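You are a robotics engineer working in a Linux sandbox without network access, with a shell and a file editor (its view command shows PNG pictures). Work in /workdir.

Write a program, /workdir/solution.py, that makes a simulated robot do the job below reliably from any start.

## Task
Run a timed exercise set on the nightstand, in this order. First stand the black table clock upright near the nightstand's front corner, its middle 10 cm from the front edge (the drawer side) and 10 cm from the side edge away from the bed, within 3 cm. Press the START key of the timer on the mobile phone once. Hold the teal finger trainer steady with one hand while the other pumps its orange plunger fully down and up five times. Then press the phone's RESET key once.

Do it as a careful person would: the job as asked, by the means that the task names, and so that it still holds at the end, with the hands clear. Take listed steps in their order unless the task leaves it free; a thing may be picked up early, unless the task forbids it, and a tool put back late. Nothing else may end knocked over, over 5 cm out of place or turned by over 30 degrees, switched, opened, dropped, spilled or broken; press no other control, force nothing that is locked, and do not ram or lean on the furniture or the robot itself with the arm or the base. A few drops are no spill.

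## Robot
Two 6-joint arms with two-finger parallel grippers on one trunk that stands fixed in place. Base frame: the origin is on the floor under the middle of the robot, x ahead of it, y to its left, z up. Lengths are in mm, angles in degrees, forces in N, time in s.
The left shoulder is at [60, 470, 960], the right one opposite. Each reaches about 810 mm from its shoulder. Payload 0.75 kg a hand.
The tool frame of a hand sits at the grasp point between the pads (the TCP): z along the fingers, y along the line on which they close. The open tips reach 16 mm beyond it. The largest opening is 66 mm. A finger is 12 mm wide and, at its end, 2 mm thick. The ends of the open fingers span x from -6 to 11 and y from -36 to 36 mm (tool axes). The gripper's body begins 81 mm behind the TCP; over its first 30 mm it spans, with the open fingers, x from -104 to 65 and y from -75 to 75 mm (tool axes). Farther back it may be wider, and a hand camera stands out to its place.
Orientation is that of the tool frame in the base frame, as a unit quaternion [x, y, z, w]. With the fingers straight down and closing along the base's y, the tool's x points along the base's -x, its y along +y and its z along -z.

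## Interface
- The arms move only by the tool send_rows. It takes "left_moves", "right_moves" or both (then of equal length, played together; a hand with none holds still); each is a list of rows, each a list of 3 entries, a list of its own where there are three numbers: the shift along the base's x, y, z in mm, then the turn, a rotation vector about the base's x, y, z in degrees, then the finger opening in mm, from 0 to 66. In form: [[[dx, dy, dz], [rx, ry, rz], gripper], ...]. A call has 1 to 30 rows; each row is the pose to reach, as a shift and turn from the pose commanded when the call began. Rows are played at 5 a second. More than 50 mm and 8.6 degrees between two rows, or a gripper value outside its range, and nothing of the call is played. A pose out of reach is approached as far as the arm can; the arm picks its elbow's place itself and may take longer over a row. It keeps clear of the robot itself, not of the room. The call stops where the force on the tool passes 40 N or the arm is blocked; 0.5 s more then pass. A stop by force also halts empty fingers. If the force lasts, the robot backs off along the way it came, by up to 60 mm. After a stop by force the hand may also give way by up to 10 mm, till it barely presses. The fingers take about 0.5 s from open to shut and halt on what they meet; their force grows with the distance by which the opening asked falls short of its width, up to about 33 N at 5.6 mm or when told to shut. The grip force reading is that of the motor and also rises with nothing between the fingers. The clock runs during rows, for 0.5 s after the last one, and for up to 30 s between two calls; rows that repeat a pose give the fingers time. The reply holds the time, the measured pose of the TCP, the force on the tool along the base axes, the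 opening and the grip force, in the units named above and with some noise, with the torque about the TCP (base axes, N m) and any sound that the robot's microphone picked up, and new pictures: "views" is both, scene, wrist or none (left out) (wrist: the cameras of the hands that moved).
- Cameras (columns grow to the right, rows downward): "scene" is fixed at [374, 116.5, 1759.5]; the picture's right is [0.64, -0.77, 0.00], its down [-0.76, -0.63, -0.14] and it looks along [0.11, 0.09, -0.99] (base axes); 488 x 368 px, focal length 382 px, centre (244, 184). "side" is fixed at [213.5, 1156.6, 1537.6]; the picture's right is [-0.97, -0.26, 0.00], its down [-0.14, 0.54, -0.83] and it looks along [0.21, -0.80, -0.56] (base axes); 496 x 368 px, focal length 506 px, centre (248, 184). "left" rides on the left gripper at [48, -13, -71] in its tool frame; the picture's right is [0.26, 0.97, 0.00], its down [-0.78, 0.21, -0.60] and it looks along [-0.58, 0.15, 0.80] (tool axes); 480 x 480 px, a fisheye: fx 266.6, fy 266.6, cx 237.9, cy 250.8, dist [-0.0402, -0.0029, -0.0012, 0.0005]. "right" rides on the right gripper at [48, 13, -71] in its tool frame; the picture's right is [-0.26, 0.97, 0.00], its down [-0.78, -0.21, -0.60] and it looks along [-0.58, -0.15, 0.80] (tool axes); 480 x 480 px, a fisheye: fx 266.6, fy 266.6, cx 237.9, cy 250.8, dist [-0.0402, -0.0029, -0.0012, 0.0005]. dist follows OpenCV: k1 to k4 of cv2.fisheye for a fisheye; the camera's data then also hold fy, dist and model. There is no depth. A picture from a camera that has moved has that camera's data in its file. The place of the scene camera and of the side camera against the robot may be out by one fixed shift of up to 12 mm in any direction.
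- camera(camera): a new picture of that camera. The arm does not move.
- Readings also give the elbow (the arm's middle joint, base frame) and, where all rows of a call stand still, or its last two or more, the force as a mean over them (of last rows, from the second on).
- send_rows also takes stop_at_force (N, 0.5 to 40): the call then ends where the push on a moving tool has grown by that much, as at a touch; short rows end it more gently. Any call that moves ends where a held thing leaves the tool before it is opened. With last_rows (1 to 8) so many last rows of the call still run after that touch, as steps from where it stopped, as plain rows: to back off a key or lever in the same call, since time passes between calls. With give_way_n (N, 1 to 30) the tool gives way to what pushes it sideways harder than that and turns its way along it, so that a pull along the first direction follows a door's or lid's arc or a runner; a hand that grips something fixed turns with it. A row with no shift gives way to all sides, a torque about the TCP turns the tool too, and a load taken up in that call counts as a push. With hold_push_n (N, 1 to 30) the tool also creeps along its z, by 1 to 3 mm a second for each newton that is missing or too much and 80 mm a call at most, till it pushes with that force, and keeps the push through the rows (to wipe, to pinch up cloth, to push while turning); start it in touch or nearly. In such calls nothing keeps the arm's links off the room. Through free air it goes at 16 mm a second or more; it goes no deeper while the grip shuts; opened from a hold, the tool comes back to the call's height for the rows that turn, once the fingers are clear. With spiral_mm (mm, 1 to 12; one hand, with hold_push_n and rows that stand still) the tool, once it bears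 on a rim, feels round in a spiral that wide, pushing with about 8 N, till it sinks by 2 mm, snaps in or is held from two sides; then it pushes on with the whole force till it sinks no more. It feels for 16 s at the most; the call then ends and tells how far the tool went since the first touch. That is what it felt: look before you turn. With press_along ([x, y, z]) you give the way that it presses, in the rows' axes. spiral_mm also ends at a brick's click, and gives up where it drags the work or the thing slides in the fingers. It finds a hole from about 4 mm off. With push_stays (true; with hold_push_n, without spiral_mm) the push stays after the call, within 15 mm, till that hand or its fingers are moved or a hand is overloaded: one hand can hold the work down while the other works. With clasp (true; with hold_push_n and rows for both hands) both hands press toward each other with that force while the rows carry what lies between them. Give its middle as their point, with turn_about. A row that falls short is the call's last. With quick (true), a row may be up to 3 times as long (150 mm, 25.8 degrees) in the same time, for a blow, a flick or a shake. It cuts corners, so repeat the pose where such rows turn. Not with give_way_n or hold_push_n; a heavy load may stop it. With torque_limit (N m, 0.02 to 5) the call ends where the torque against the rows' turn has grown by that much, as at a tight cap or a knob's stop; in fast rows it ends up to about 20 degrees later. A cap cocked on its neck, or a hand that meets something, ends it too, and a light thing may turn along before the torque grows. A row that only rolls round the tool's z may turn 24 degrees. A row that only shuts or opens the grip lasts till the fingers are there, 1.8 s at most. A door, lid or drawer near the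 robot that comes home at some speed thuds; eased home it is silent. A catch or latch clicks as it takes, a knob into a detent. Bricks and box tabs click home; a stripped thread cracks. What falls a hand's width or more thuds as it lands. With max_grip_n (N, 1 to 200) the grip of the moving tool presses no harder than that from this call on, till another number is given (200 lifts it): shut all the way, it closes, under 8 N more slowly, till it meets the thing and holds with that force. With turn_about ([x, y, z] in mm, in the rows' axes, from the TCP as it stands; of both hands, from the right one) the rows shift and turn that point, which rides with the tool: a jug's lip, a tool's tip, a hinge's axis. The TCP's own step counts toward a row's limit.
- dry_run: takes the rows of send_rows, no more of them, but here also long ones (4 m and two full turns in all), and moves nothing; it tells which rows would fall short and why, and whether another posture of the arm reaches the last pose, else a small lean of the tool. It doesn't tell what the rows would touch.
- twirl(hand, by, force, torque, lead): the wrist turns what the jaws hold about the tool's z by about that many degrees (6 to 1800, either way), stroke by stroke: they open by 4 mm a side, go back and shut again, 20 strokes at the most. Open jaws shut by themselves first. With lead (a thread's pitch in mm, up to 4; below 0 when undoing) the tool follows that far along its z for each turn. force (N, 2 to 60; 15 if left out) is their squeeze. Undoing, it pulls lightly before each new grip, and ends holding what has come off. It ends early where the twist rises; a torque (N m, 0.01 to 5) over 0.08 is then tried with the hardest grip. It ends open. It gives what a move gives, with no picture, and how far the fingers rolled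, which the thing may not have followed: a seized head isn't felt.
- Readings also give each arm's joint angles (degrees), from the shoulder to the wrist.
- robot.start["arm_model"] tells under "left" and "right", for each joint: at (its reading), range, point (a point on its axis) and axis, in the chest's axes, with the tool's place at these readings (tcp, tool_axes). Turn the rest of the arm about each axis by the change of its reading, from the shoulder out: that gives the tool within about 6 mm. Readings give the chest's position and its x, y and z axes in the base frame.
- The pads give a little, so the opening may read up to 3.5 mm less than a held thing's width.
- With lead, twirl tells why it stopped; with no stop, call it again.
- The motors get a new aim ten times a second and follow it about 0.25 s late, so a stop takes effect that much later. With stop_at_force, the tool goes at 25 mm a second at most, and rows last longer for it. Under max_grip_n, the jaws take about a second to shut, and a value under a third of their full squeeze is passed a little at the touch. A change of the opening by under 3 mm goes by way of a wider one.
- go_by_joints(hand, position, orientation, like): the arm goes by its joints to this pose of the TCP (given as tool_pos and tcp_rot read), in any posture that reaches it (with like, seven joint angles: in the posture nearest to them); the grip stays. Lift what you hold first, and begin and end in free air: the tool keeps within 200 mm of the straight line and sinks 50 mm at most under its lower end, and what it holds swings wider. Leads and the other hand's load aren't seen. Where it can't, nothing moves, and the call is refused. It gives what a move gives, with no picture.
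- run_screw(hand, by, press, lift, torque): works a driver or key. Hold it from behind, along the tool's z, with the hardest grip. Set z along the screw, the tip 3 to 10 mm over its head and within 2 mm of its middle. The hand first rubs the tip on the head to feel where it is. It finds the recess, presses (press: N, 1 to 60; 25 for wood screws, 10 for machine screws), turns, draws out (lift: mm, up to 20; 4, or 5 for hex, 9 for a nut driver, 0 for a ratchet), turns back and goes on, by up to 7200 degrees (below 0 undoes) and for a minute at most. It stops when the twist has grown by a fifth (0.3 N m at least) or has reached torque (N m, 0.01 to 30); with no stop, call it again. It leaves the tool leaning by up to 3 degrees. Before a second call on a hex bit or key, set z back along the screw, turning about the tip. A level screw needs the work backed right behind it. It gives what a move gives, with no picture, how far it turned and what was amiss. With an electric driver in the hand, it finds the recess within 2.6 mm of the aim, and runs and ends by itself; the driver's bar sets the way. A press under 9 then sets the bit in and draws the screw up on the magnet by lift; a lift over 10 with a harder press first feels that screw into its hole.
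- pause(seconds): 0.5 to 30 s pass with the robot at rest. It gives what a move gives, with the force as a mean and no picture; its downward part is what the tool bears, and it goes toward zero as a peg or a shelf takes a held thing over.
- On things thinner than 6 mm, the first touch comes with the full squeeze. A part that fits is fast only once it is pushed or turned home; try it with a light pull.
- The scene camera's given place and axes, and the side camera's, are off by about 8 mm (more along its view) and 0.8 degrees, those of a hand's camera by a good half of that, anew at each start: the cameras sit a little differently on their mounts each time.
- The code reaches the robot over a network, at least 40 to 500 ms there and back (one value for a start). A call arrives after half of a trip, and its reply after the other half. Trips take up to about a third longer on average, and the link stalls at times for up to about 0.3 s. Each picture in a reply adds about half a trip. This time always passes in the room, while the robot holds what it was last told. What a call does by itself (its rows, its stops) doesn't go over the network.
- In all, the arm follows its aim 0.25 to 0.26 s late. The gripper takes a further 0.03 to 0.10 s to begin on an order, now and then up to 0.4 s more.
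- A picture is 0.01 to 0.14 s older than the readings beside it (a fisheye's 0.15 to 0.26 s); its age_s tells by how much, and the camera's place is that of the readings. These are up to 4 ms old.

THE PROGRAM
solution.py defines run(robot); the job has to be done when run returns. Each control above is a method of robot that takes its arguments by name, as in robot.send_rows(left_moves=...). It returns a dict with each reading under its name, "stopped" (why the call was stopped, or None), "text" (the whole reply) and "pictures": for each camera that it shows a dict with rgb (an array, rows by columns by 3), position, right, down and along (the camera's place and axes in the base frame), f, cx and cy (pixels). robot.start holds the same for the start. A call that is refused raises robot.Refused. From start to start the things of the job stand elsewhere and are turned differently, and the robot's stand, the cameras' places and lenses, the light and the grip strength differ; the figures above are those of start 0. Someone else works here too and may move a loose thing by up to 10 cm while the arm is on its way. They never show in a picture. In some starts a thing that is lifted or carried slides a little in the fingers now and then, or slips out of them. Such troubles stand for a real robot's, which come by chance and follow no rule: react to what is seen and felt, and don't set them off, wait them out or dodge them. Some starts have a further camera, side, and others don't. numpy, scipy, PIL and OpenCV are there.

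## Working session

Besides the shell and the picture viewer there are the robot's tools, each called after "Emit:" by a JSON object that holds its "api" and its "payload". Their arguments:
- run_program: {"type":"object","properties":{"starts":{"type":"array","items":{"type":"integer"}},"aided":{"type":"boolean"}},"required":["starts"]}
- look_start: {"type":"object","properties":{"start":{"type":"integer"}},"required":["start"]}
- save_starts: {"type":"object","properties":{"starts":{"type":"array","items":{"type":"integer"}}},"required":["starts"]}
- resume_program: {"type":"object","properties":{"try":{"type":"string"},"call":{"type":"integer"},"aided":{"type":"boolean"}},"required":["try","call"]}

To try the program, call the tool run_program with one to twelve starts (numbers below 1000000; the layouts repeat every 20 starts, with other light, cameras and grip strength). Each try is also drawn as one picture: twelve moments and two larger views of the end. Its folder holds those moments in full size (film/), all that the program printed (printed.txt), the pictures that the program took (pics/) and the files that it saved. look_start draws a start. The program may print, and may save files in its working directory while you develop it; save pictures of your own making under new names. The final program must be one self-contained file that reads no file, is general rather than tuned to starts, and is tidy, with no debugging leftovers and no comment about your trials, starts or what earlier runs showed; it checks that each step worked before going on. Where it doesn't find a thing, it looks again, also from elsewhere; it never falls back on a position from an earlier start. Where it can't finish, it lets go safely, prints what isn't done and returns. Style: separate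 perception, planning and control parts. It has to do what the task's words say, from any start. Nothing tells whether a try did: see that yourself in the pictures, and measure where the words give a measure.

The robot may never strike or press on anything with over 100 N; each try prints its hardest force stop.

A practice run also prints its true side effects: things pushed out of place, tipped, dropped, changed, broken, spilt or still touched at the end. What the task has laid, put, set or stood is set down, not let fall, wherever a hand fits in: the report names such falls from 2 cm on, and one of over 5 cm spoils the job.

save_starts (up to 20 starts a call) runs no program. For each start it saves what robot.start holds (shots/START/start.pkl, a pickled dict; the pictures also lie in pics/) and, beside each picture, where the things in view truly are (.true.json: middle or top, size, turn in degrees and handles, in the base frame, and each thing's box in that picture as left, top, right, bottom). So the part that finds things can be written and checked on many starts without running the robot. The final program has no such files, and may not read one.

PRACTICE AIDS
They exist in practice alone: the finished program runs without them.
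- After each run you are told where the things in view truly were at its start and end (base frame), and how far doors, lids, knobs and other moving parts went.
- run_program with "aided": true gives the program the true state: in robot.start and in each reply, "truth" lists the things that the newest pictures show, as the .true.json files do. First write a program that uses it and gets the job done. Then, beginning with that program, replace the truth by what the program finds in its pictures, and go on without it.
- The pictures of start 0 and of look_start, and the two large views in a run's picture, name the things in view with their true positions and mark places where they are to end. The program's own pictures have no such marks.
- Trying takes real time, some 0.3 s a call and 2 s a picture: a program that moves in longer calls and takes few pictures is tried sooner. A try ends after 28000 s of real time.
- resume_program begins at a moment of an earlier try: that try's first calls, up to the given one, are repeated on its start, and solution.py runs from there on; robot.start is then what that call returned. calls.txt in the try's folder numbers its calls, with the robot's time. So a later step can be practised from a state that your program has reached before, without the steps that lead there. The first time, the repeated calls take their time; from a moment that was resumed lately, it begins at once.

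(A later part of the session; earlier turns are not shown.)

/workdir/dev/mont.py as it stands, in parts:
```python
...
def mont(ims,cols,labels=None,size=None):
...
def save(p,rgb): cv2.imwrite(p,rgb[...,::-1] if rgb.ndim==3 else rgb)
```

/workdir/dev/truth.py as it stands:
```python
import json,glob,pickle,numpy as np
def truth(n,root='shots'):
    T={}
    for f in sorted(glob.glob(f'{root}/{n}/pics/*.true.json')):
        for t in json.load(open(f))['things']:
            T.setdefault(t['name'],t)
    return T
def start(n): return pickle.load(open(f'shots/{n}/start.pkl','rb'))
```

View /workdir/dev/m0.png

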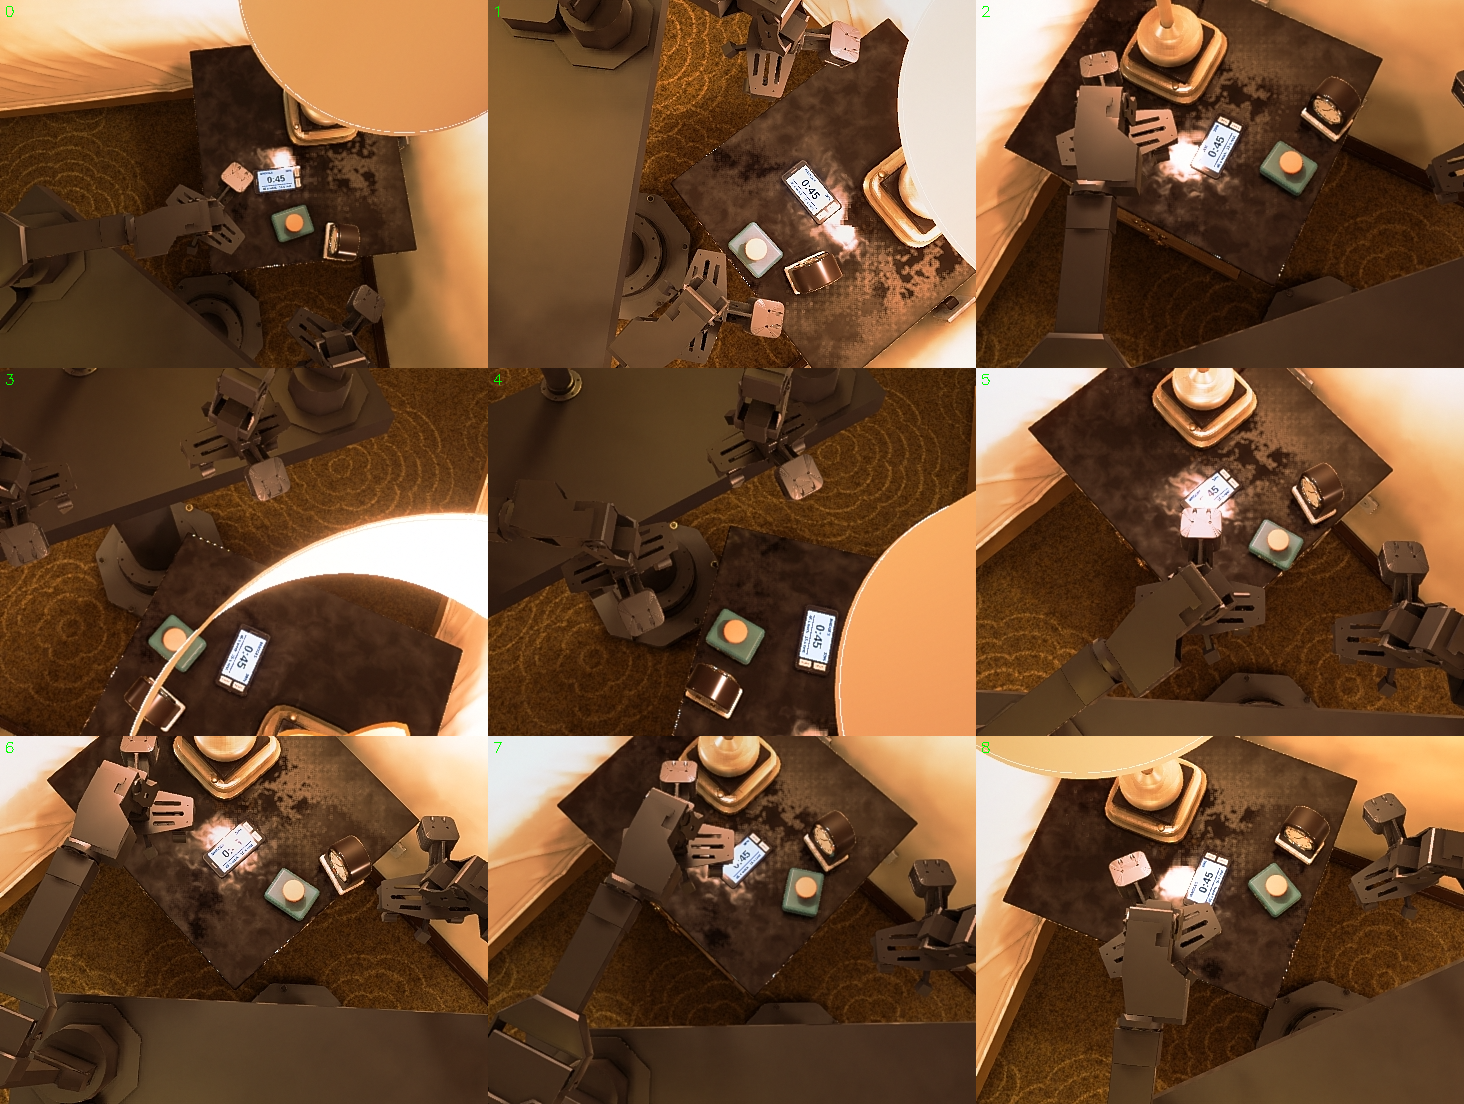

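View /workdir/dev/m9.png

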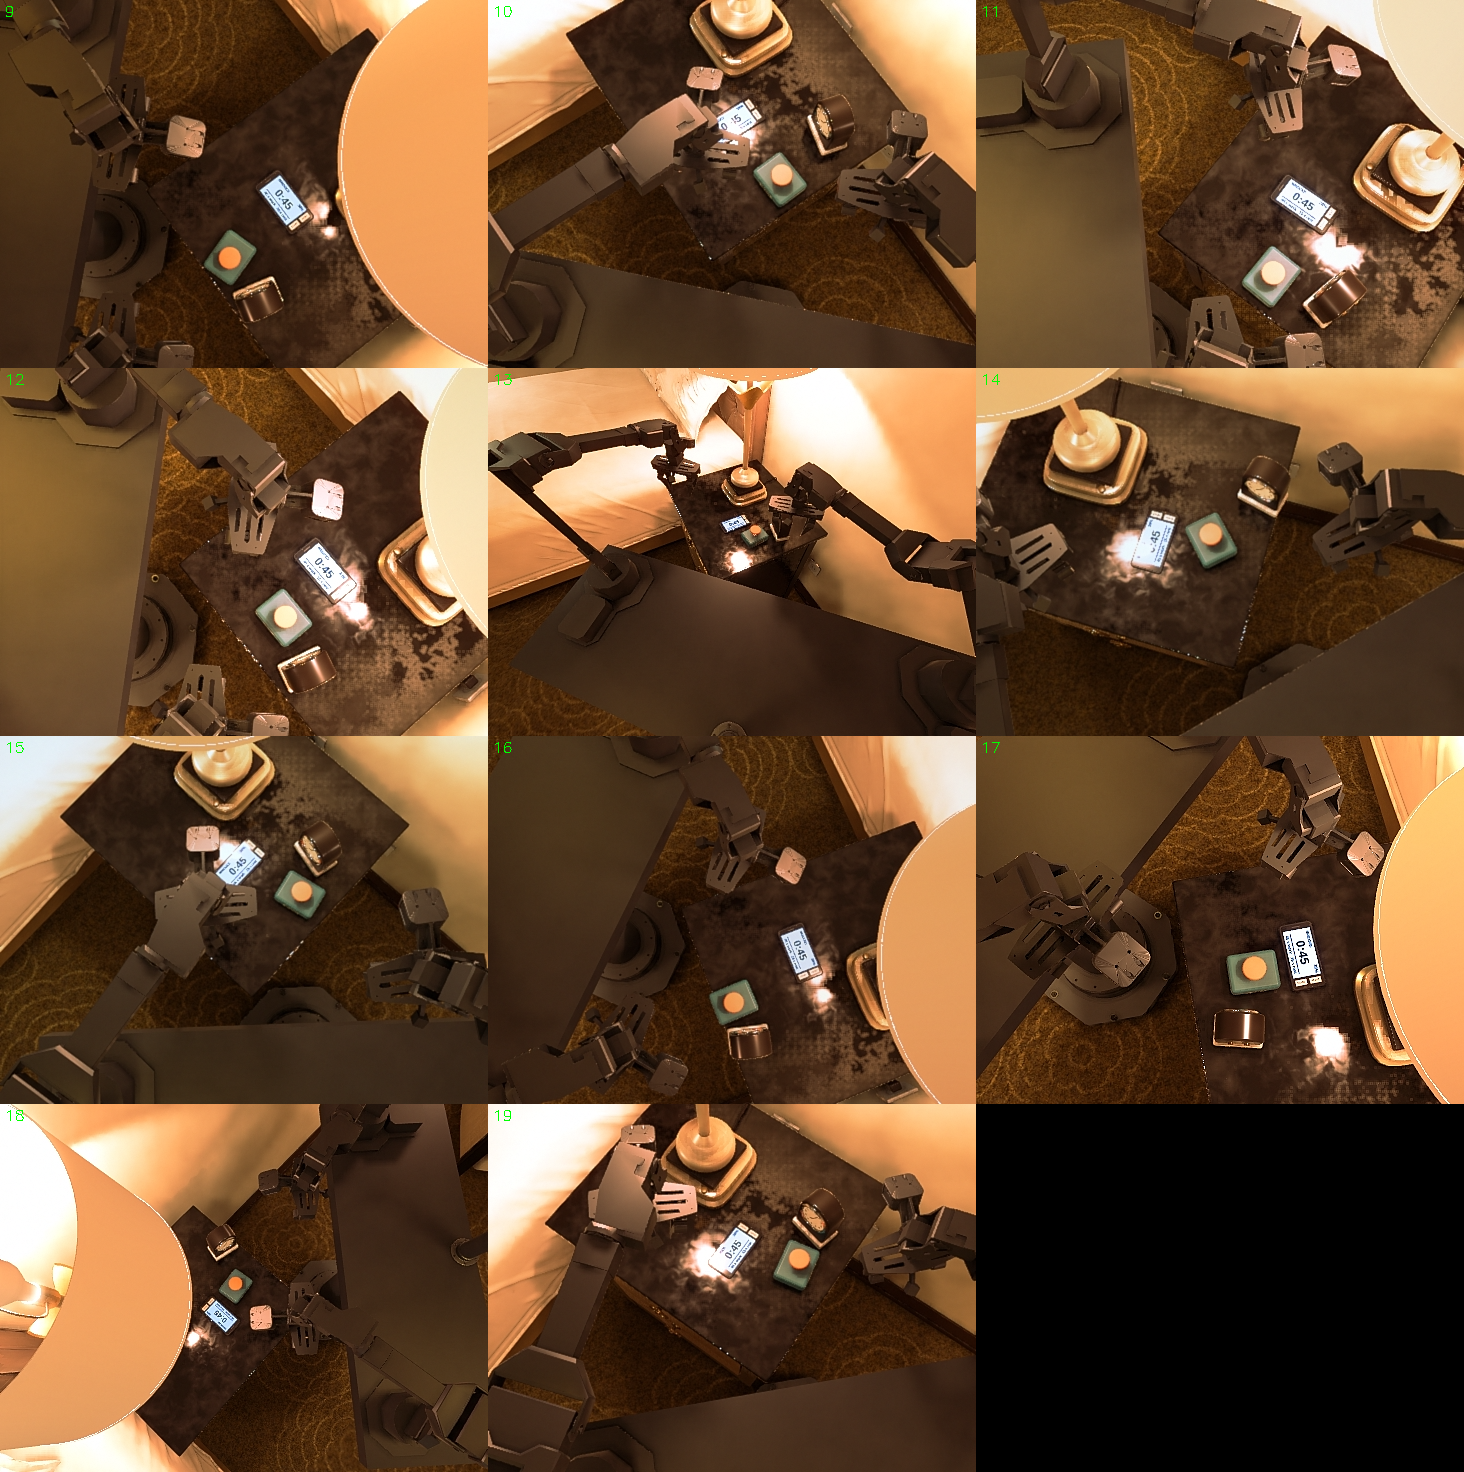

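```bash
cd /workdir; python3 -c "
import sys; sys.path.insert(0,'dev')
from truth import *; from mont import *
save('dev/m0.png',mont([start(n)['pictures']['side']['rgb'] for n in range(0,12)],3,list(range(0,12))))
ims=[];L=[]
for n in (1,3,5,13,17,18):
    for c in('left','right'): ims.append(start(n)['pictures'][c]['rgb']);L.append(f'{n}{c}')
save('dev/m9.png',mont(ims,4,L))
for n in range(20):
    p=start(n)['pictures']; print(n,p['side']['position'],p['side']['f'],p['left']['f'],p['left']['cx'],p['left']['cy'],p['left']['dist'],p['right']['f'])
"
```

```text
0 [ 213.5 1156.6 1537.6] 505.5 266.6 237.9 250.8 [-0.0402 -0.0029 -0.0012  0.0005] 266.6
1 [ 284.7  826.7 1467.6] 414.2 266.6 237.9 250.8 [-0.0402 -0.0029 -0.0012  0.0005] 266.6
2 [ 115.8  779.7 1416.2] 502.2 266.6 237.9 250.8 [-0.0402 -0.0029 -0.0012  0.0005] 266.6
3 [ 113.2  999.3 1653.1] 505.5 266.6 237.9 250.8 [-0.0402 -0.0029 -0.0012  0.0005] 266.6
4 [ 433.4 1101.8 1719.5] 505.5 266.6 237.9 250.8 [-0.0402 -0.0029 -0.0012  0.0005] 266.6
5 [ 239.9  769.5 1477.5] 447.8 266.6 237.9 250.8 [-0.0402 -0.0029 -0.0012  0.0005] 266.6
6 [-297.7  768.3 2246.3] 505.5 266.6 237.9 250.8 [-0.0402 -0.0029 -0.0012  0.0005] 266.6
7 [ 600.8 1000.1 1814.5] 505.5 266.6 237.9 250.8 [-0.0402 -0.0029 -0.0012  0.0005] 266.6
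8 [  78.1  714.  1445.7] 494.1 266.6 237.9 250.8 [-0.0402 -0.0029 -0.0012  0.0005] 266.6
9 [ 437.1  662.6 1609.9] 363.9 266.6 237.9 250.8 [-0.0402 -0.0029 -0.0012  0.0005] 266.6
10 [  42.7  782.  1337.7] 505.5 266.6 237.9 250.8 [-0.0402 -0.0029 -0.0012  0.0005] 266.6
11 [  96.5  962.4 1807. ] 505.5 266.6 237.9 250.8 [-0.0402 -0.0029 -0.0012  0.0005] 266.6
12 [ 474.   786.1 1546. ] 359.4 266.6 237.9 250.8 [-0.0402 -0.0029 -0.0012  0.0005] 266.6
13 [  42.3  451.  1613.1] 477.6 266.6 237.9 250.8 [-0.0402 -0.0029 -0.0012  0.0005] 266.6
14 [-575.4 1018.3 1796.9] 505.5 266.6 237.9 250.8 [-0.0402 -0.0029 -0.0012  0.0005] 266.6
15 [ 272.3  884.8 1374.4] 421.9 266.6 237.9 250.8 [-0.0402 -0.0029 -0.0012  0.0005] 266.6
16 [ 313.5  895.  1319.9] 423.2 266.6 237.9 250.8 [-0.0402 -0.0029 -0.0012  0.0005] 266.6
17 [  58.1  723.1 1430.9] 444.0 266.6 237.9 250.8 [-0.0402 -0.0029 -0.0012  0.0005] 266.6
18 [ 349.7 1088.2 1675.4] 505.5 266.6 237.9 250.8 [-0.0402 -0.0029 -0.0012  0.0005] 266.6
19 [  89.1 -547.9 1086. ] 505.5 266.6 237.9 250.8 [-0.0402 -0.0029 -0.0012  0.0005] 266.6
```

View /workdir/dev/m0.png

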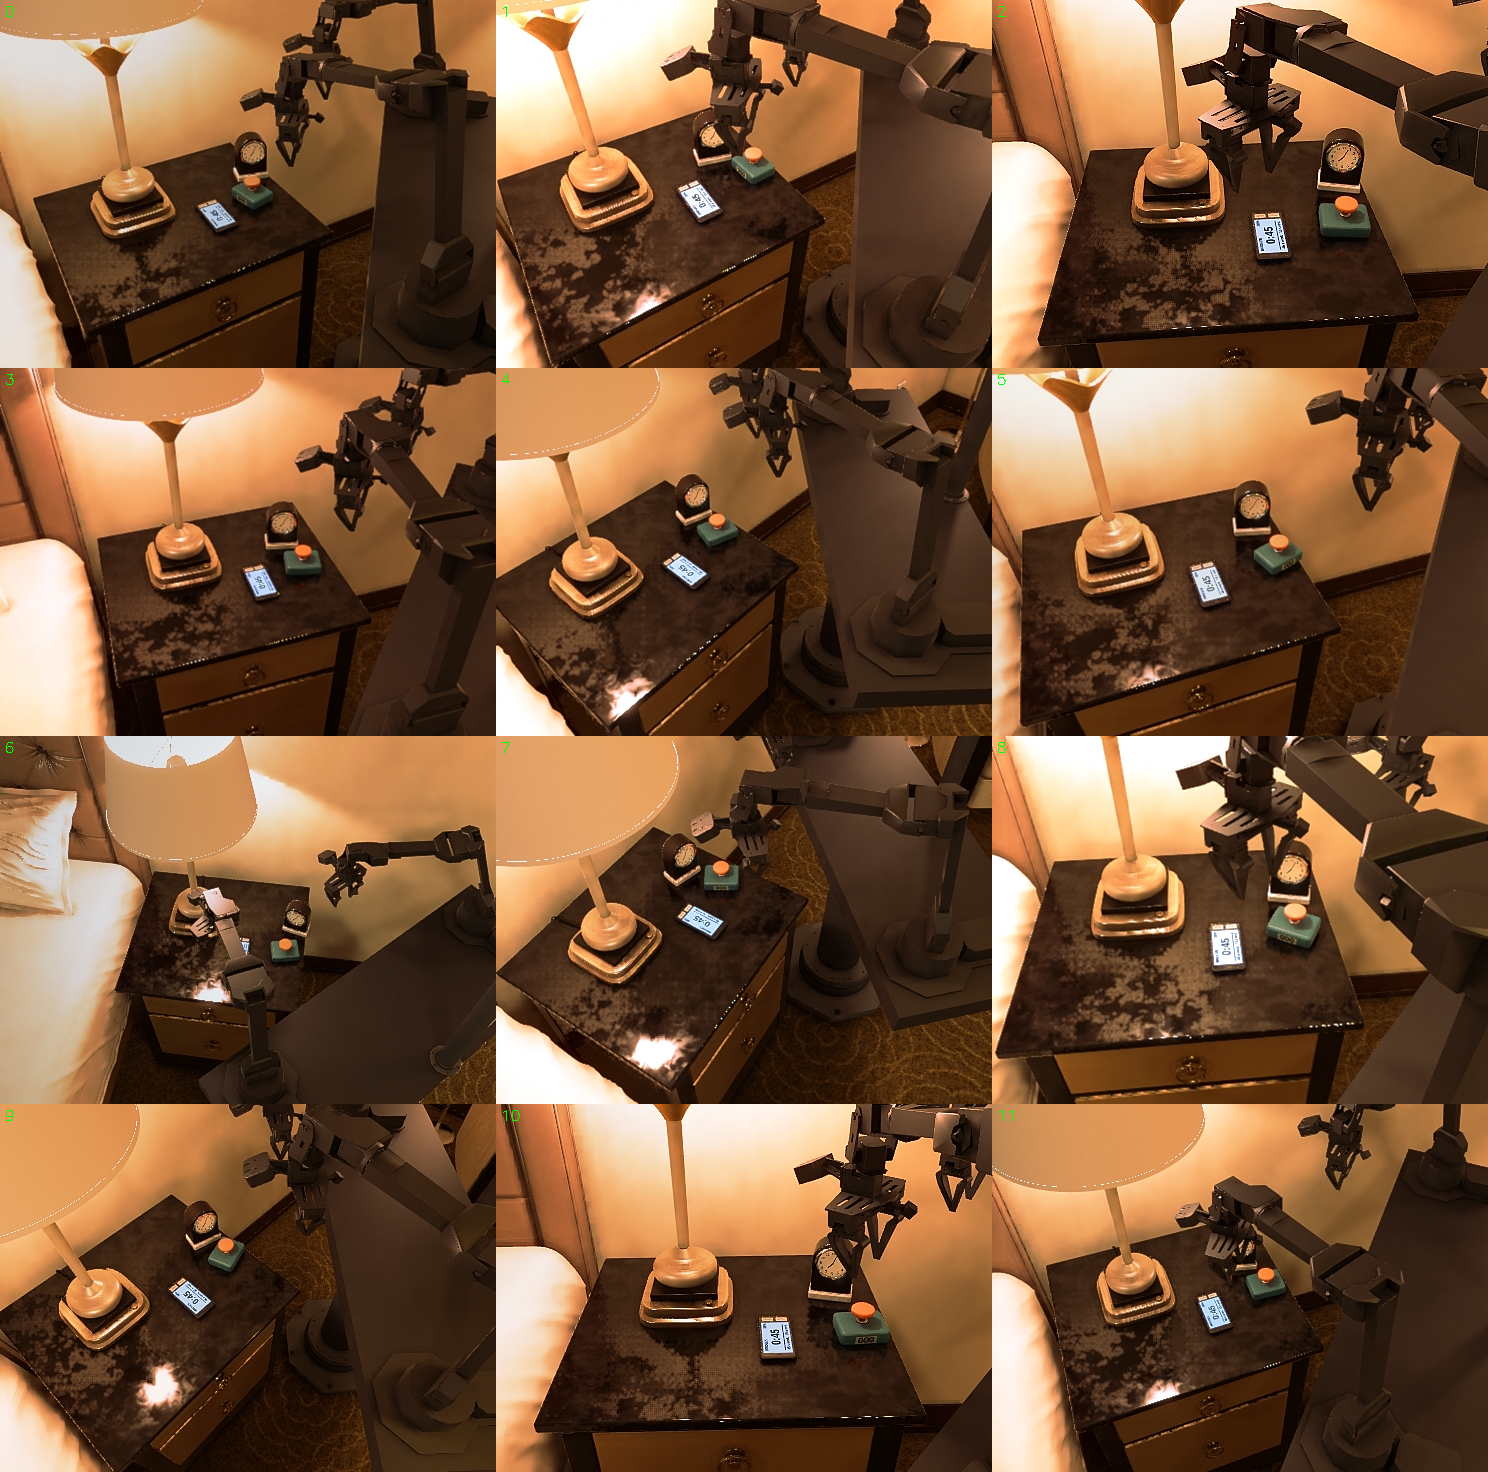

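View /workdir/dev/m9.png

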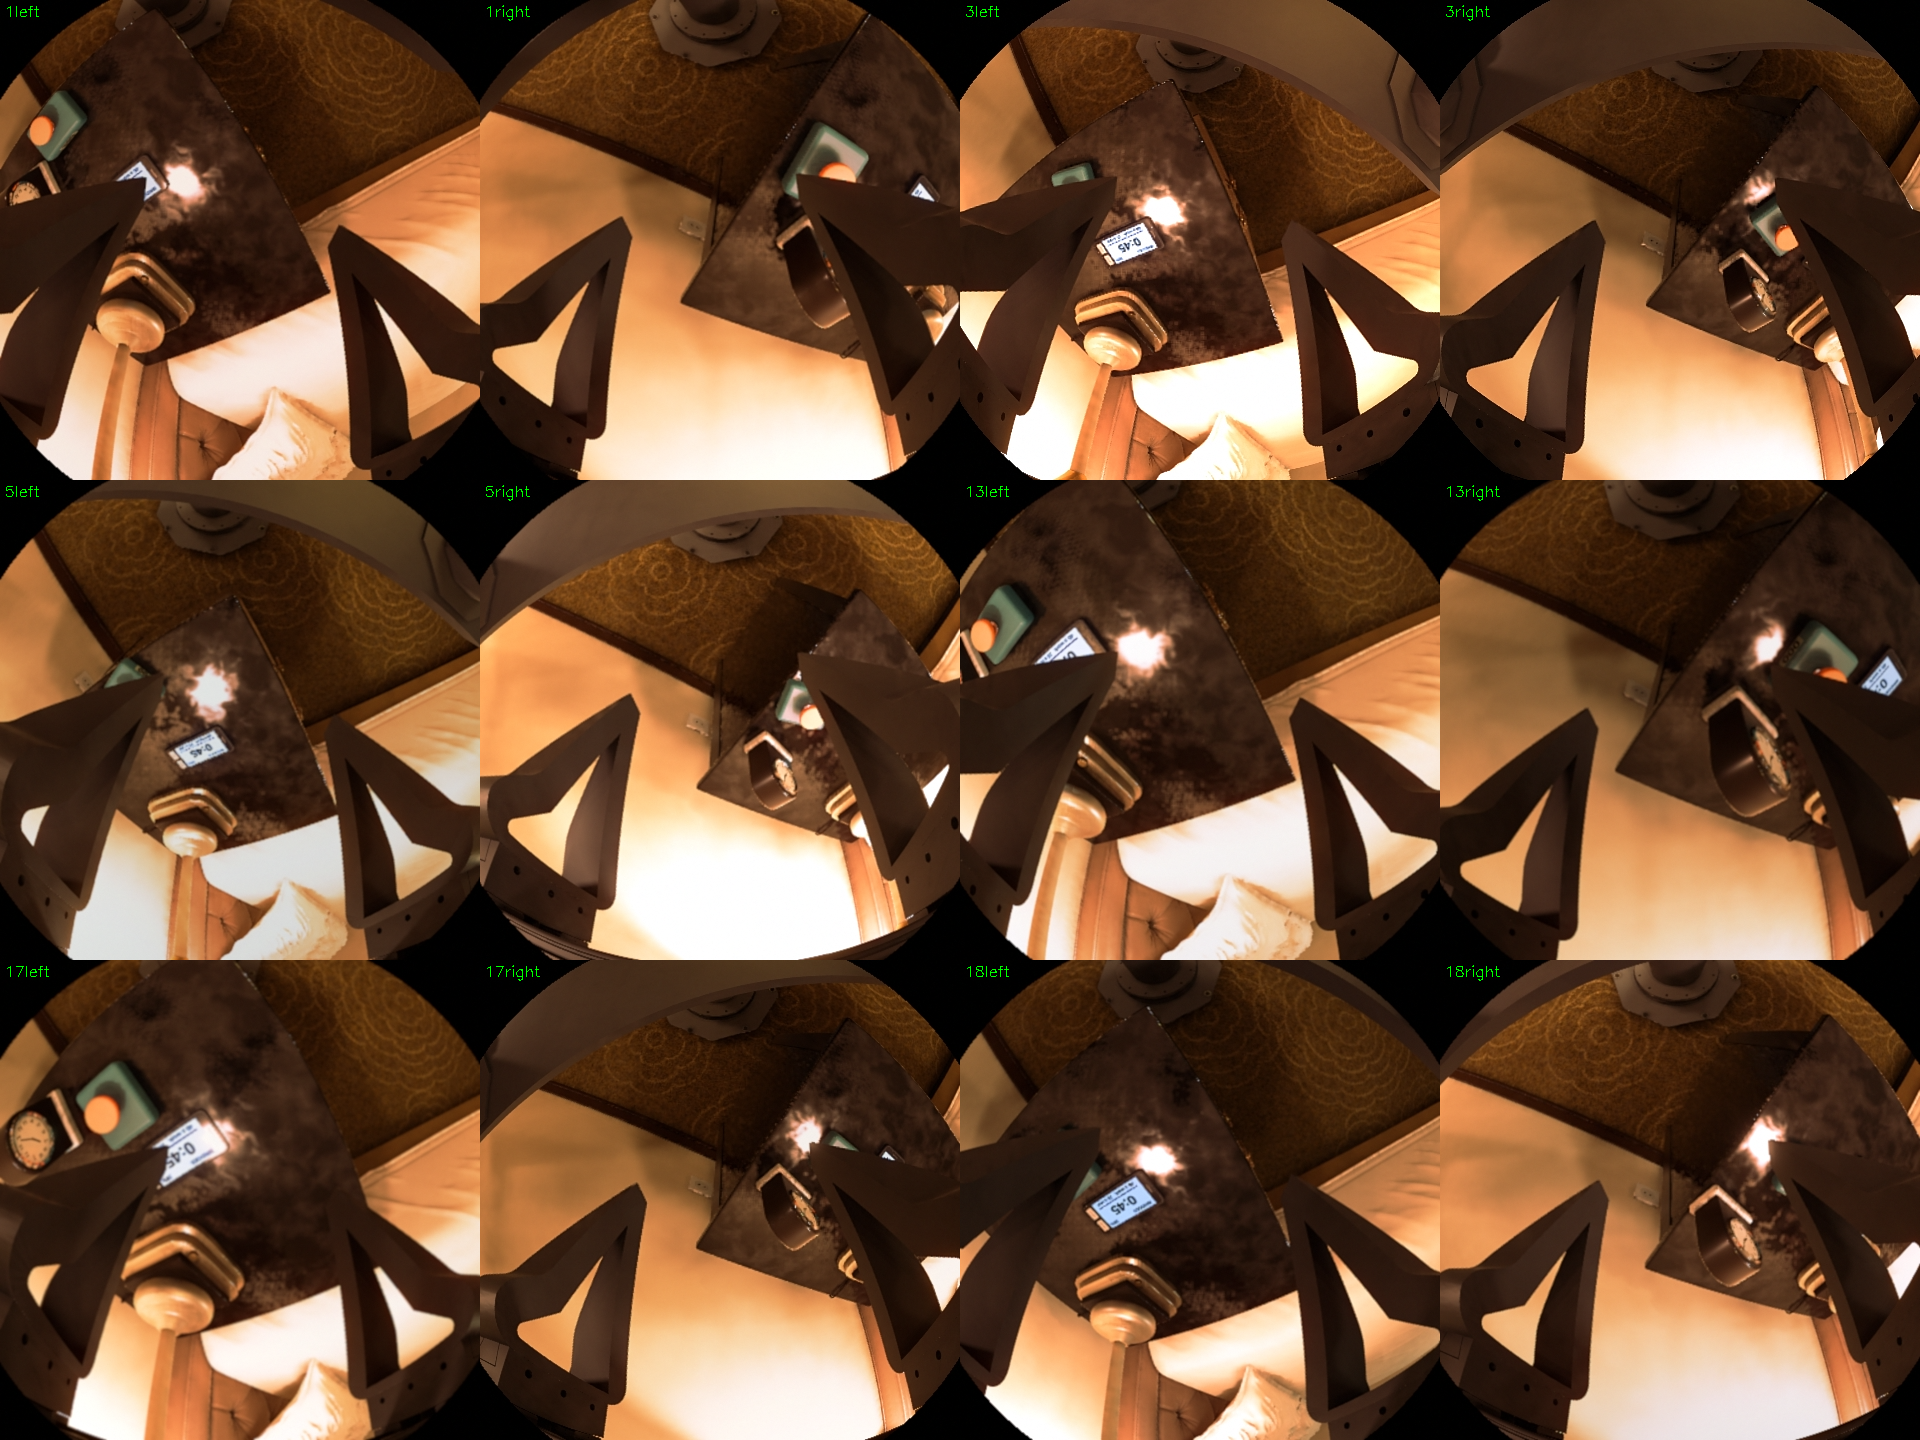

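```bash
cd /workdir; python3 -c "
import sys; sys.path.insert(0,'dev')
from truth import *; from mont import *
def crop(n,c,x,y,w,h,k):
    im=start(n)['pictures'][c]['rgb'][y:y+h,x:x+w].astype(float)
    im=(255*(im/255)**0.6).astype(np.uint8)
    return cv2.resize(im,None,fx=k,fy=k,interpolation=cv2.INTER_CUBIC)
save('dev/a.png',mont([crop(2,'side',170,0,220,270,3),crop(10,'side',240,0,220,270,3),crop(19,'side',0,0,496,368,1.4),crop(1,'side',140,0,220,230,3)],2))
"
```

```text
(no output)
```

View /workdir/dev/a.png

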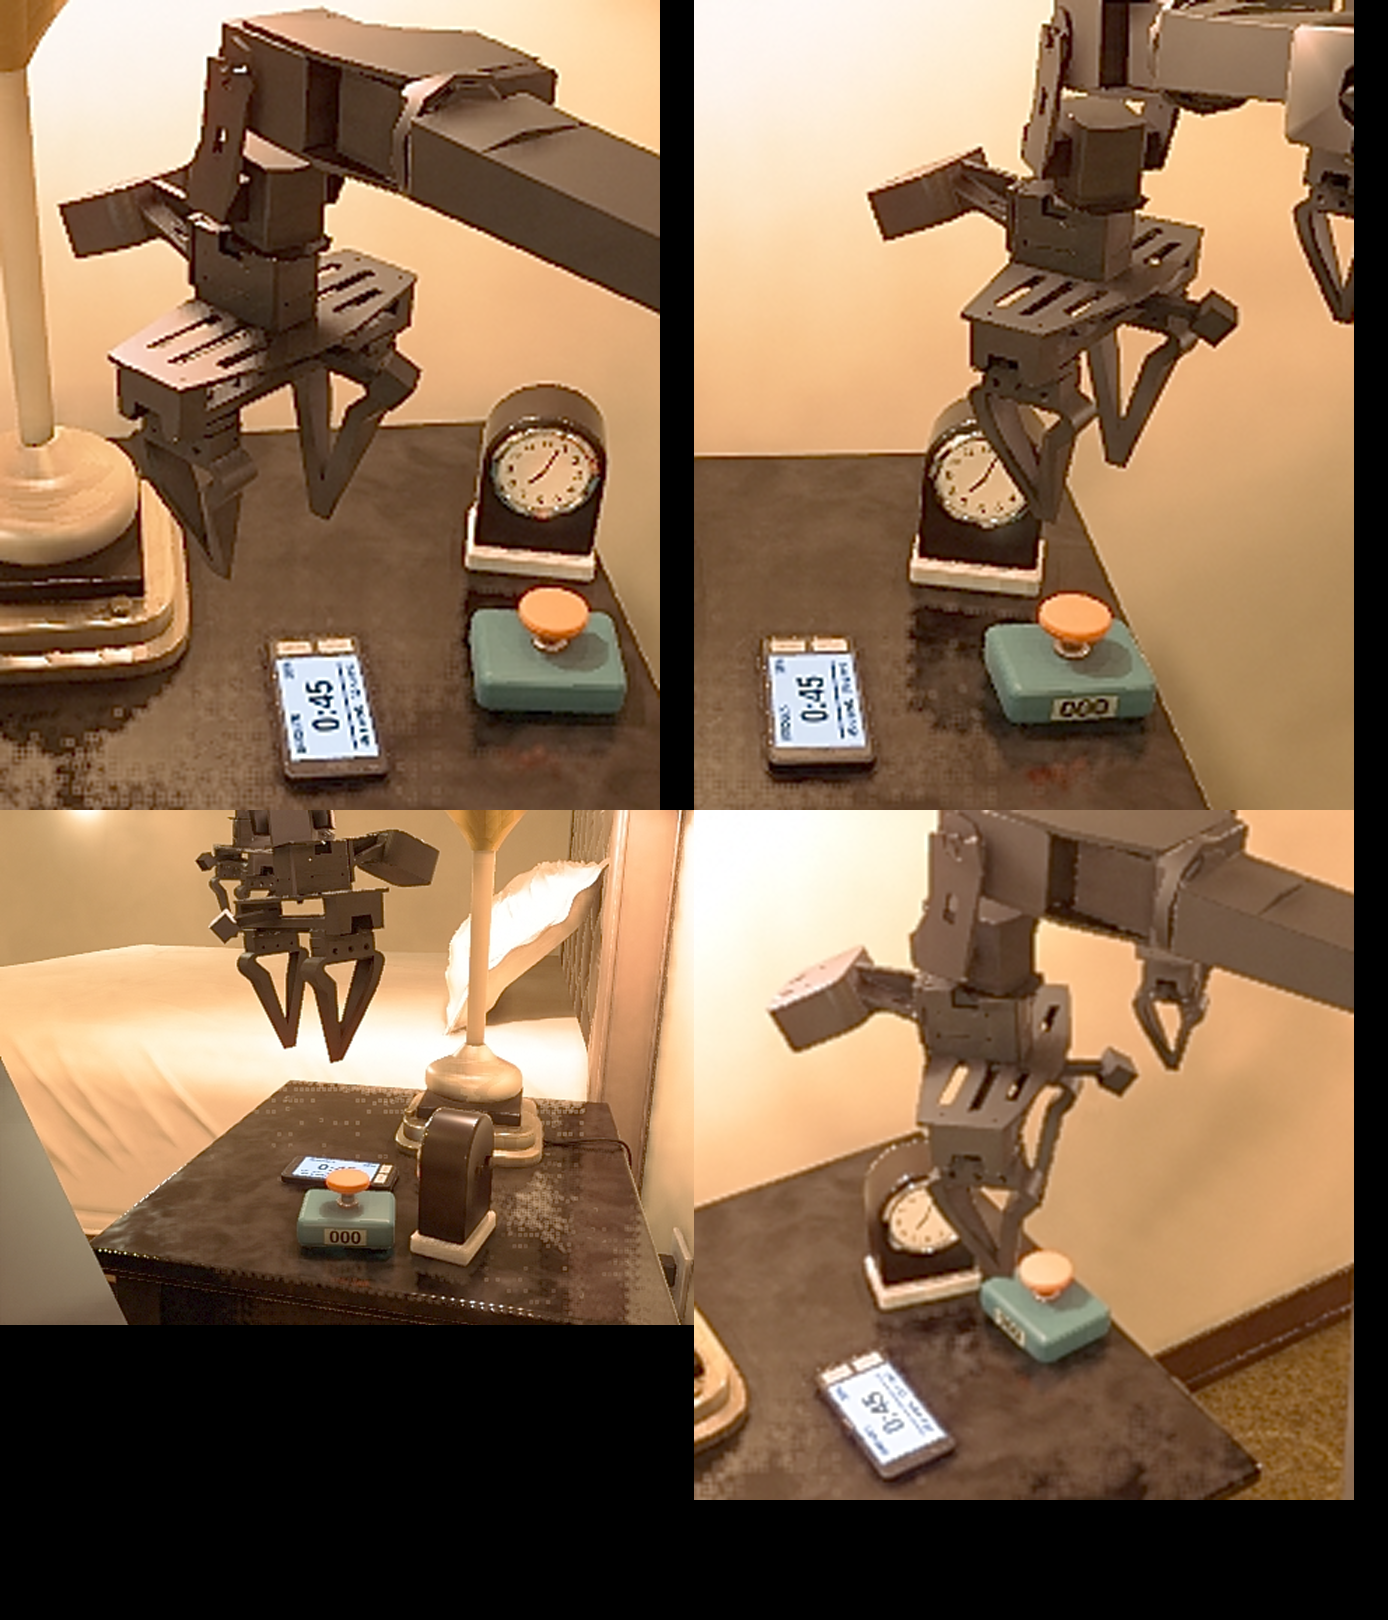

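```bash
cd /workdir; cat > dev/xlib.py <<'E'
import numpy as np, pickle, cv2
from scipy.spatial.transform import Rotation as Rot
LOG=[]
def frame(h,t,roll=0):
    h,t=np.radians([h,t])
    z=np.array([np.sin(t)*np.cos(h),np.sin(t)*np.sin(h),-np.cos(t)])
    y=np.array([-np.sin(h),np.cos(h),0]); x=np.cross(y,z)
    return np.stack([x,y,z],1)@Rot.from_euler('z',roll,degrees=True).as_matrix()
class X:
    def __init__(s,robot):
        s.r=robot; s.last=robot.start; s.cmd={}; s.gap={}
        LOG.append(('start',robot.start))
        for h in('left','right'):
            s.cmd[h]=s.pose(h); s.gap[h]=66
    def pose(s,h):
        return np.array(s.last[h+'_tool_pos'],float),Rot.from_quat(s.last[h+'_tcp_rot']).as_matrix()
    def note(s,tag,r,h=None):
        LOG.append((tag,r))
        if 'left_tool_pos' in r or 'right_tool_pos' in r: s.last={**s.last,**r}
        if h:
            p,R=s.pose(h); cp,cR=s.cmd[h]
            print(f"{tag:14s} t={r['time']:.1f} {h[0]} pos {p.round(1)} err {(p-cp).round(1)} rot {Rot.from_matrix(R@cR.T).as_rotvec(degrees=True).round(1)} F {r[h+'_contact_force']} gap {r[h+'_finger_gap']} gf {r[h+'_gripper_force']} q {r[h+'_joint angles']} stop {r['stopped']}")
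        return r
    def rows(s,h,p,R,gap,step,hold,astep=7):
        cp,cR=s.cmd[h]; d=np.array(p,float)-cp; w=Rot.from_matrix(R@cR.T).as_rotvec(degrees=True)
        n=max(1,int(np.ceil(np.linalg.norm(d)/step)),int(np.ceil(np.linalg.norm(w)/astep)))
        n=min(n,30-hold)
        return [[(d*min(1,k/n)).tolist(),(w*min(1,k/n)).tolist(),float(gap)] for k in range(1,n+1+hold)]
    def go(s,h,p,R=None,gap=None,step=30,hold=1,views='none',tag='go',**kw):
        if R is None: R=s.cmd[h][1]
        if gap is None: gap=s.gap[h]
        rows=s.rows(h,p,R,gap,step,hold)
        if views!='none': kw['views']=views
        r=s.r.send_rows(**{h+'_moves':rows},**kw)
        s.cmd[h]=(np.array(p,float),R); s.gap[h]=gap
        s.note(tag,r,h)
        if r['stopped']: s.cmd[h]=s.pose(h)
        return r
    def cam(s,c,tag='cam'):
        r=s.r.camera(camera=c); LOG.append((tag,r)); return r
    def save(s): pickle.dump(LOG,open('log.pkl','wb'))
def T(r): return {t['name']:t for t in r['truth']} if isinstance(r['truth'],list) else r['truth']
E
cat > dev/x1.py <<'E'
def run(robot):
    x=X(robot)
    try:
        print(type(robot.start['truth']), [m for m in dir(robot) if not m.startswith('_')])
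        t=T(robot.start); ph=np.array(t['mobile phone']['centre']); ck=np.array(t['table clock']['centre']); tr=np.array(t['finger press trainer']['centre'])
        key=np.array(t['phone start key']['centre'])
        r=x.go('left',x.cmd['left'][0],gap=0,hold=3,views='both',tag='Lshut'); print(r['text']); print(list(r))
        x.go('right',x.cmd['right'][0],gap=0,hold=3,views='wrist',tag='Rshut')
        x.go('left',ph+[-60,60,200],frame(-45,10),views='wrist',tag='L1')
        x.go('left',ph+[0,0,120],frame(-45,15),views='wrist',tag='L2')
        x.go('left',key+[0,0,60],frame(-45,20),views='wrist',tag='L3')
        x.go('left',key+[0,0,40],frame(-45,25),views='both',tag='L4')
        x.go('left',key+[0,0,40],gap=66,hold=3,views='wrist',tag='L5')
        x.go('left',tr+[0,0,150],frame(-45,20),views='wrist',tag='L6')
        x.go('left',tr+[-20,20,90],frame(-45,20),views='wrist',tag='L7')
        x.go('left',[330,330,1000],frame(-30,0),views='none',tag='Lpark')
        x.go('right',ck+[-100,-60,220],frame(31,10),gap=66,views='wrist',tag='R1')
        x.go('right',ck+[-40,-24,150],frame(31,20),views='wrist',tag='R2')
        x.go('right',ck+[-10,-6,115],frame(31,30),views='both',tag='R3')
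        x.go('right',ck+[-80,-48,115],frame(31,40),views='wrist',tag='R4')
        x.go('right',ck+[-120,-72,60],frame(31,40),views='wrist',tag='R5')
        print(robot.dry_run(right_moves=[[[400,400,0],[0,0,0],66]])['text'])
    finally: x.save()
E
cat dev/xlib.py dev/x1.py > solution.py
```

```text
(no output)
```

Emit:
{"api": "run_program", "payload": {"starts": [0], "aided": true}}

```text
start 0: the program ran to its end; ended at 30 s after 16 calls; force stops 0; side effects: none; picture: runs/002_start0/film.png
truly, at the start (base frame, mm): table clock middle [538.0, -73.0, 802.0], turned -149.0 degrees; nightstand top top [559.0, 262.0, 735.0], turned -135.0 degrees; phone start key middle [600.0, 101.0, 745.0], slid to -0.0 (shut 0.0, open 1.0); finger press trainer middle [503.0, 47.0, 752.0], turned -123.0 degrees; trainer plunger middle [503.0, 47.0, 788.0], slid to -0.0 (shut 0.0, open 15.0); phone reset key middle [620.0, 121.0, 745.0], slid to -0.0 (shut 0.0, open 1.0); mobile phone middle [573.0, 148.0, 740.0], turned -45.0 degrees; bedside lamp switch middle [709.0, 197.0, 782.0], slid to -0.0 (shut 0.0, open 4.0); bedside lamp middle [799.0, 177.0, 1132.0], turned -135.0 degrees
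truly, at the end (base frame, mm): table clock middle [538.0, -73.0, 802.0], turned -149.0 degrees; nightstand top top [559.0, 262.0, 735.0], turned -135.0 degrees; phone start key middle [602.0, 103.0, 745.0], slid to -0.0 (shut 0.0, open 1.0); finger press trainer middle [502.0, 48.0, 752.0], turned -123.0 degrees; trainer plunger middle [502.0, 48.0, 788.0], slid to -0.0 (shut 0.0, open 15.0); phone reset key middle [622.0, 123.0, 745.0], slid to -0.0 (shut 0.0, open 1.0); mobile phone middle [575.0, 149.0, 740.0], turned -44.0 degrees
truly, parts that move: phone start key slides from 0 (shut) to 1 (open) mm: -0 at the start, -0 to -0 on the way, -0 at the end; trainer plunger slides from 0 (shut) to 15 (open) mm: -0 at the start, -0 to -0 on the way, -0 at the end; phone reset key slides from 0 (shut) to 1 (open) mm: -0 at the start, -0 to -0 on the way, -0 at the end; bedside lamp switch slides from 0 (shut) to 4 (open) mm: -0 at the start, -0 to -0 on the way, -0 at the end; top nightstand drawer slides from 0 (shut) to 330 (open) mm: 0 at the start, 0 to 0 on the way, 0 at the end
 err [-3.3  0.  -1. ] rot [-0.4  0.7 -0. ] F [-16.5, 7.3, -2.8] gap 0.0 gf 25.7 q [28.9, 28.3, 0.0, 73.3, 3.7, 69.3, -17.1] stop None
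L2             t=8.3 l pos [568.5 151.7 857.6] err [-4.5  3.7 -2.4] rot [-0.5  1.  -0.1] F [-19.4, 11.0, 1.5] gap 0.0 gf 26.2 q [30.5, 47.1, 0.0, 56.3, 5.2, 62.8, -16.3] stop None
L3             t=9.9 l pos [595.8 104.1 802.1] err [-4.2  3.1 -2.9] rot [-0.3  0.9 -0.3] F [-22.7, 15.2, 3.5] gap 0.0 gf 25.8 q [32.8, 60.9, 0.0, 41.3, 5.7, 59.1, -14.5] stop None
L4             t=11.2 l pos [591.6 104.2 765.7] err [ -8.4   3.2 -19.3] rot [ 0.4  1.8 -0.4] F [20.6, -13.6, -2.6] gap 0.0 gf 26.1 q [32.7, 59.9, 0.0, 51.6, 8.2, 46.1, -16.9] stop None
L5             t=13.3 l pos [592.4 103.6 767. ] err [ -7.6   2.6 -18. ] rot [ 0.2  1.7 -0.6] F [15.3, -10.2, -3.8] gap 65.8 gf 0.1 q [32.7, 59.8, 0.0, 51.7, 8.4, 45.9, -17.3] stop None
L6             t=15.6 l pos [500.1  52.2 874. ] err [ -2.9   5.2 -28. ] rot [ 1.1  2.6 -0.3] F [0.1, -0.6, -8.5] gap 65.8 gf 0.0 q [43.0, 45.2, 0.0, 57.3, 1.9, 60.3, -2.8] stop None
L7             t=17.2 l pos [478.9  72.5 821.6] err [ -4.1   5.5 -20.4] rot [ 1.1  2.4 -0.2] F [17.6, -15.5, -5.2] gap 65.8 gf 0.1 q [43.0, 42.4, 0.0, 73.1, 2.1, 47.0, -3.3] stop None
Lpark          t=20.7 l pos [ 330.8  328.7 1000.3] err [ 0.8 -1.3  0.3] rot [-0.5  0.8 -0. ] F [11.9, -7.6, 0.3] gap 65.8 gf 0.1 q [27.1, -8.5, 0.0, 111.1, 0.8, 78.0, -3.2] stop None
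R1             t=22.6 r pos [ 433.6 -134.8 1023.6] err [-4.4 -1.8  1.6] rot [ 0.2  1.3 -0.1] F [-16.6, -13.7, -6.7] gap 65.8 gf 0.1 q [42.3, 22.6, 0.0, 66.1, -1.1, 82.2, 11.4] stop None
R2             t=24.4 r pos [494.7 -98.6 953.1] err [-3.3 -1.6  1.1] rot [0.4 1.  0.3] F [-13.4, -11.9, -0.4] gap 65.8 gf 0.0 q [41.4, 31.9, 0.0, 66.0, -2.9, 62.9, 11.0] stop None
R3             t=25.9 r pos [526.6 -80.1 922.7] err [-1.4 -1.1  5.7] rot [0.9 0.5 0.8] F [4.6, 3.6, 6.2] gap 65.8 gf 0.0 q [41.2, 34.5, 0.0, 70.5, -5.5, 45.2, 12.4] stop None
R4             t=27.6 r pos [ 456.3 -122.8  906.3] err [ -1.7  -1.8 -10.7] rot [-0.6  1.6  0.3] F [13.6, 12.8, -3.5] gap 65.8 gf 0.1 q [44.1, 18.7, 0.0, 103.9, -21.5, 21.1, 30.4] stop None
R5             t=29.3 r pos [ 416.2 -148.6  854.7] err [-1.8 -3.6 -7.3] rot [-0.6  1.3  0.4] F [10.2, 11.1, -6.3] gap 65.8 gf 0.1 q [45.7, 18.0, 0.0, 118.0, -54.8, 10.7, 65.7] stop None
right hand would fall short: row 1 (row 1: joint 2 at its end (1 is at the shoulder); short by 322.0 mm and 0.0 degrees; no clear posture reaches the last pose from here)
```

```bash
cd /workdir; ls runs/002_start0 runs/002_start0/pics runs/002_start0/film| head -120 | tr '\n' ' '; head -c 2500 runs/002_start0/printed.txt; cat runs/002_start0/calls.txt | cut -c1-200 | head
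```

```text
runs/002_start0: calls.txt film film.png log.pkl pics printed.txt solution.py  runs/002_start0/film: 00_0s.png 01_2s.png 02_2s.png 03_8s.png 04_11s.png 05_11s.png 06_17s.png 07_17s.png 08_23s.png 09_26s.png 10_26s.png 11_30s.png  runs/002_start0/pics: 000_left.json 000_left.png 000_right.json 000_right.png 000_scene.json 000_scene.png 000_side.json 000_side.png 001_left.json 001_left.png 001_scene.json 001_scene.png 002_right.json 002_right.png 003_left.json 003_left.png 004_left.json 004_left.png 006_left.json 006_left.png 007_left.json 007_left.png 007_scene.json 007_scene.png 008_left.json 008_left.png 009_left.json 009_left.png 010_left.json 010_left.png 013_right.json 013_right.png 015_right.json 015_right.png 016_right.json 016_right.png 016_scene.json 016_scene.png 017_right.json 017_right.png 018_right.json 018_right.png <class 'list'> ['Refused', 'start']
Lshut          t=1.9 l pos [369.7 195.8 986.9] err [0.  0.1 0.1] rot [ 0.2 -0.1 -0. ] F [-1.5, 2.2, -0.9] gap 0.0 gf 26.3 q [41.6, 12.1, 0.0, 88.3, -0.1, 80.3, 41.5] stop None
time: 1.9
left_tool_pos: [369.7, 195.8, 986.9]
left_tcp_rot: [0.001, 1.0, 0.005, -0.003]
left_contact_force: [-1.5, 2.2, -0.9]
left_mean force: [-1.83, 2.3, -1.89]
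left_wrist_torque: [-0.22, -0.09, -0.03]
left_finger_gap: 0.0
left_gripper_force: 26.3
left_joint angles: [41.6, 12.1, 0.0, 88.3, -0.1, 80.3, 41.5]
left_elbow: [148.6, 390.2, 1240.5]
right_tool_pos: [340.2, -95.9, 1019.5]
right_tcp_rot: [-0.001, 1.0, -0.004, -0.004]
right_contact_force: [6.9, 9.6, 5.6]
right_mean force: [7.12, 9.61, 5.73]
right_wrist_torque: [-0.36, 0.14, -0.04]
right_finger_gap: 65.8
right_gripper_force: 0.0
right_joint angles: [53.1, 22.6, 0.0, 66.4, 0.1, 91.7, 53.0]
right_elbow: [162.7, -336.3, 1212.5]
left joints allow a turn about the tool's z of: [210.0, -130.0]
chest position: [0.1, 0.0, 960.2]
chest axes: [[1.0, 0.0, 0.0], [0.0, 1.0, 0.0], [0.0, 0.0, 1.0]]
['stopped', 'text', 'time', 'left_tool_pos', 'left_tcp_rot', 'left_contact_force', 'left_mean force', 'left_wrist_torque', 'left_finger_gap', 'left_gripper_force', 'left_joint angles', 'left_elbow', 'right_tool_pos', 'right_tcp_rot', 'right_contact_force', 'right_mean force', 'right_wrist_torque', 'right_finger_gap', 'right_gripper_force', 'right_joint angles', 'right_elbow', "left joints allow a turn about the tool's z of", 'chest position', 'chest axes', 'truth', 'pictures']
Rshut          t=4.0 r pos [ 340.1  -96.3 1019.3] err [ 0.1  0.  -0.5] rot [0. 0. 0.] F [5.6, 5.9, 4.7] gap 0.0 gf 26.0 q [53.2, 22.6, 0.0, 66.5, 0.0, 91.8, 53.0] stop None
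L1             t=6.5 l pos [509.7 208.  939. ] err [-3.3  0.  -1. ] rot [-0.4  0.7 -0. ] F [-16.5, 7.3, -2.8] gap 0.0 gf 25.7 q [28.9, 28.3, 0.0, 73.3, 3.7, 69.3, -17.1] stop None
L2             t=8.3 l pos [568.5 151.7 857.6] err [-4.5  3.7 -2.4] rot [-0.5  1.  -0.1] F [-19.4, 11.0, 1.5] gap 0.0 gf 26.2 q [30.5, 47.1, 0.0, 56.3, 5.2, 62.8, -16.3] stop None
L3             t=9.9 l pos [595.8 104.1 802.1] err [-4.2  3.1 -2.9] rot [-0.3  0.9 -0.3] F [-22.7, 15.2, 3.5] gap 0.0 gf 25.8 q [32.8, 60.9, 0.0, 41.3, 5.7, 59.1, -14.5] stop None
L4             t=11.2 l pos [591.6 104.2 765.7] err [ -8.4   3.2 -19.3] rot [ 0.4  1.8 -0.4] F [20.6, -13.6, -2.6] gap 0.0 gf 26.1 q [32.7, 59.9, 0.0, 51.6, 8.2, 46.1, -16.9] stop None
L5             t=13.3 l pos [592.4 103.6 767. ] err [ 1 1.9 s send_rows
2 4.0 s send_rows
3 6.5 s send_rows
4 8.3 s send_rows
5 9.9 s send_rows
6 11.2 s send_rows
7 13.3 s send_rows
8 15.6 s send_rows
9 17.2 s send_rows
10 20.7 s send_rows
```

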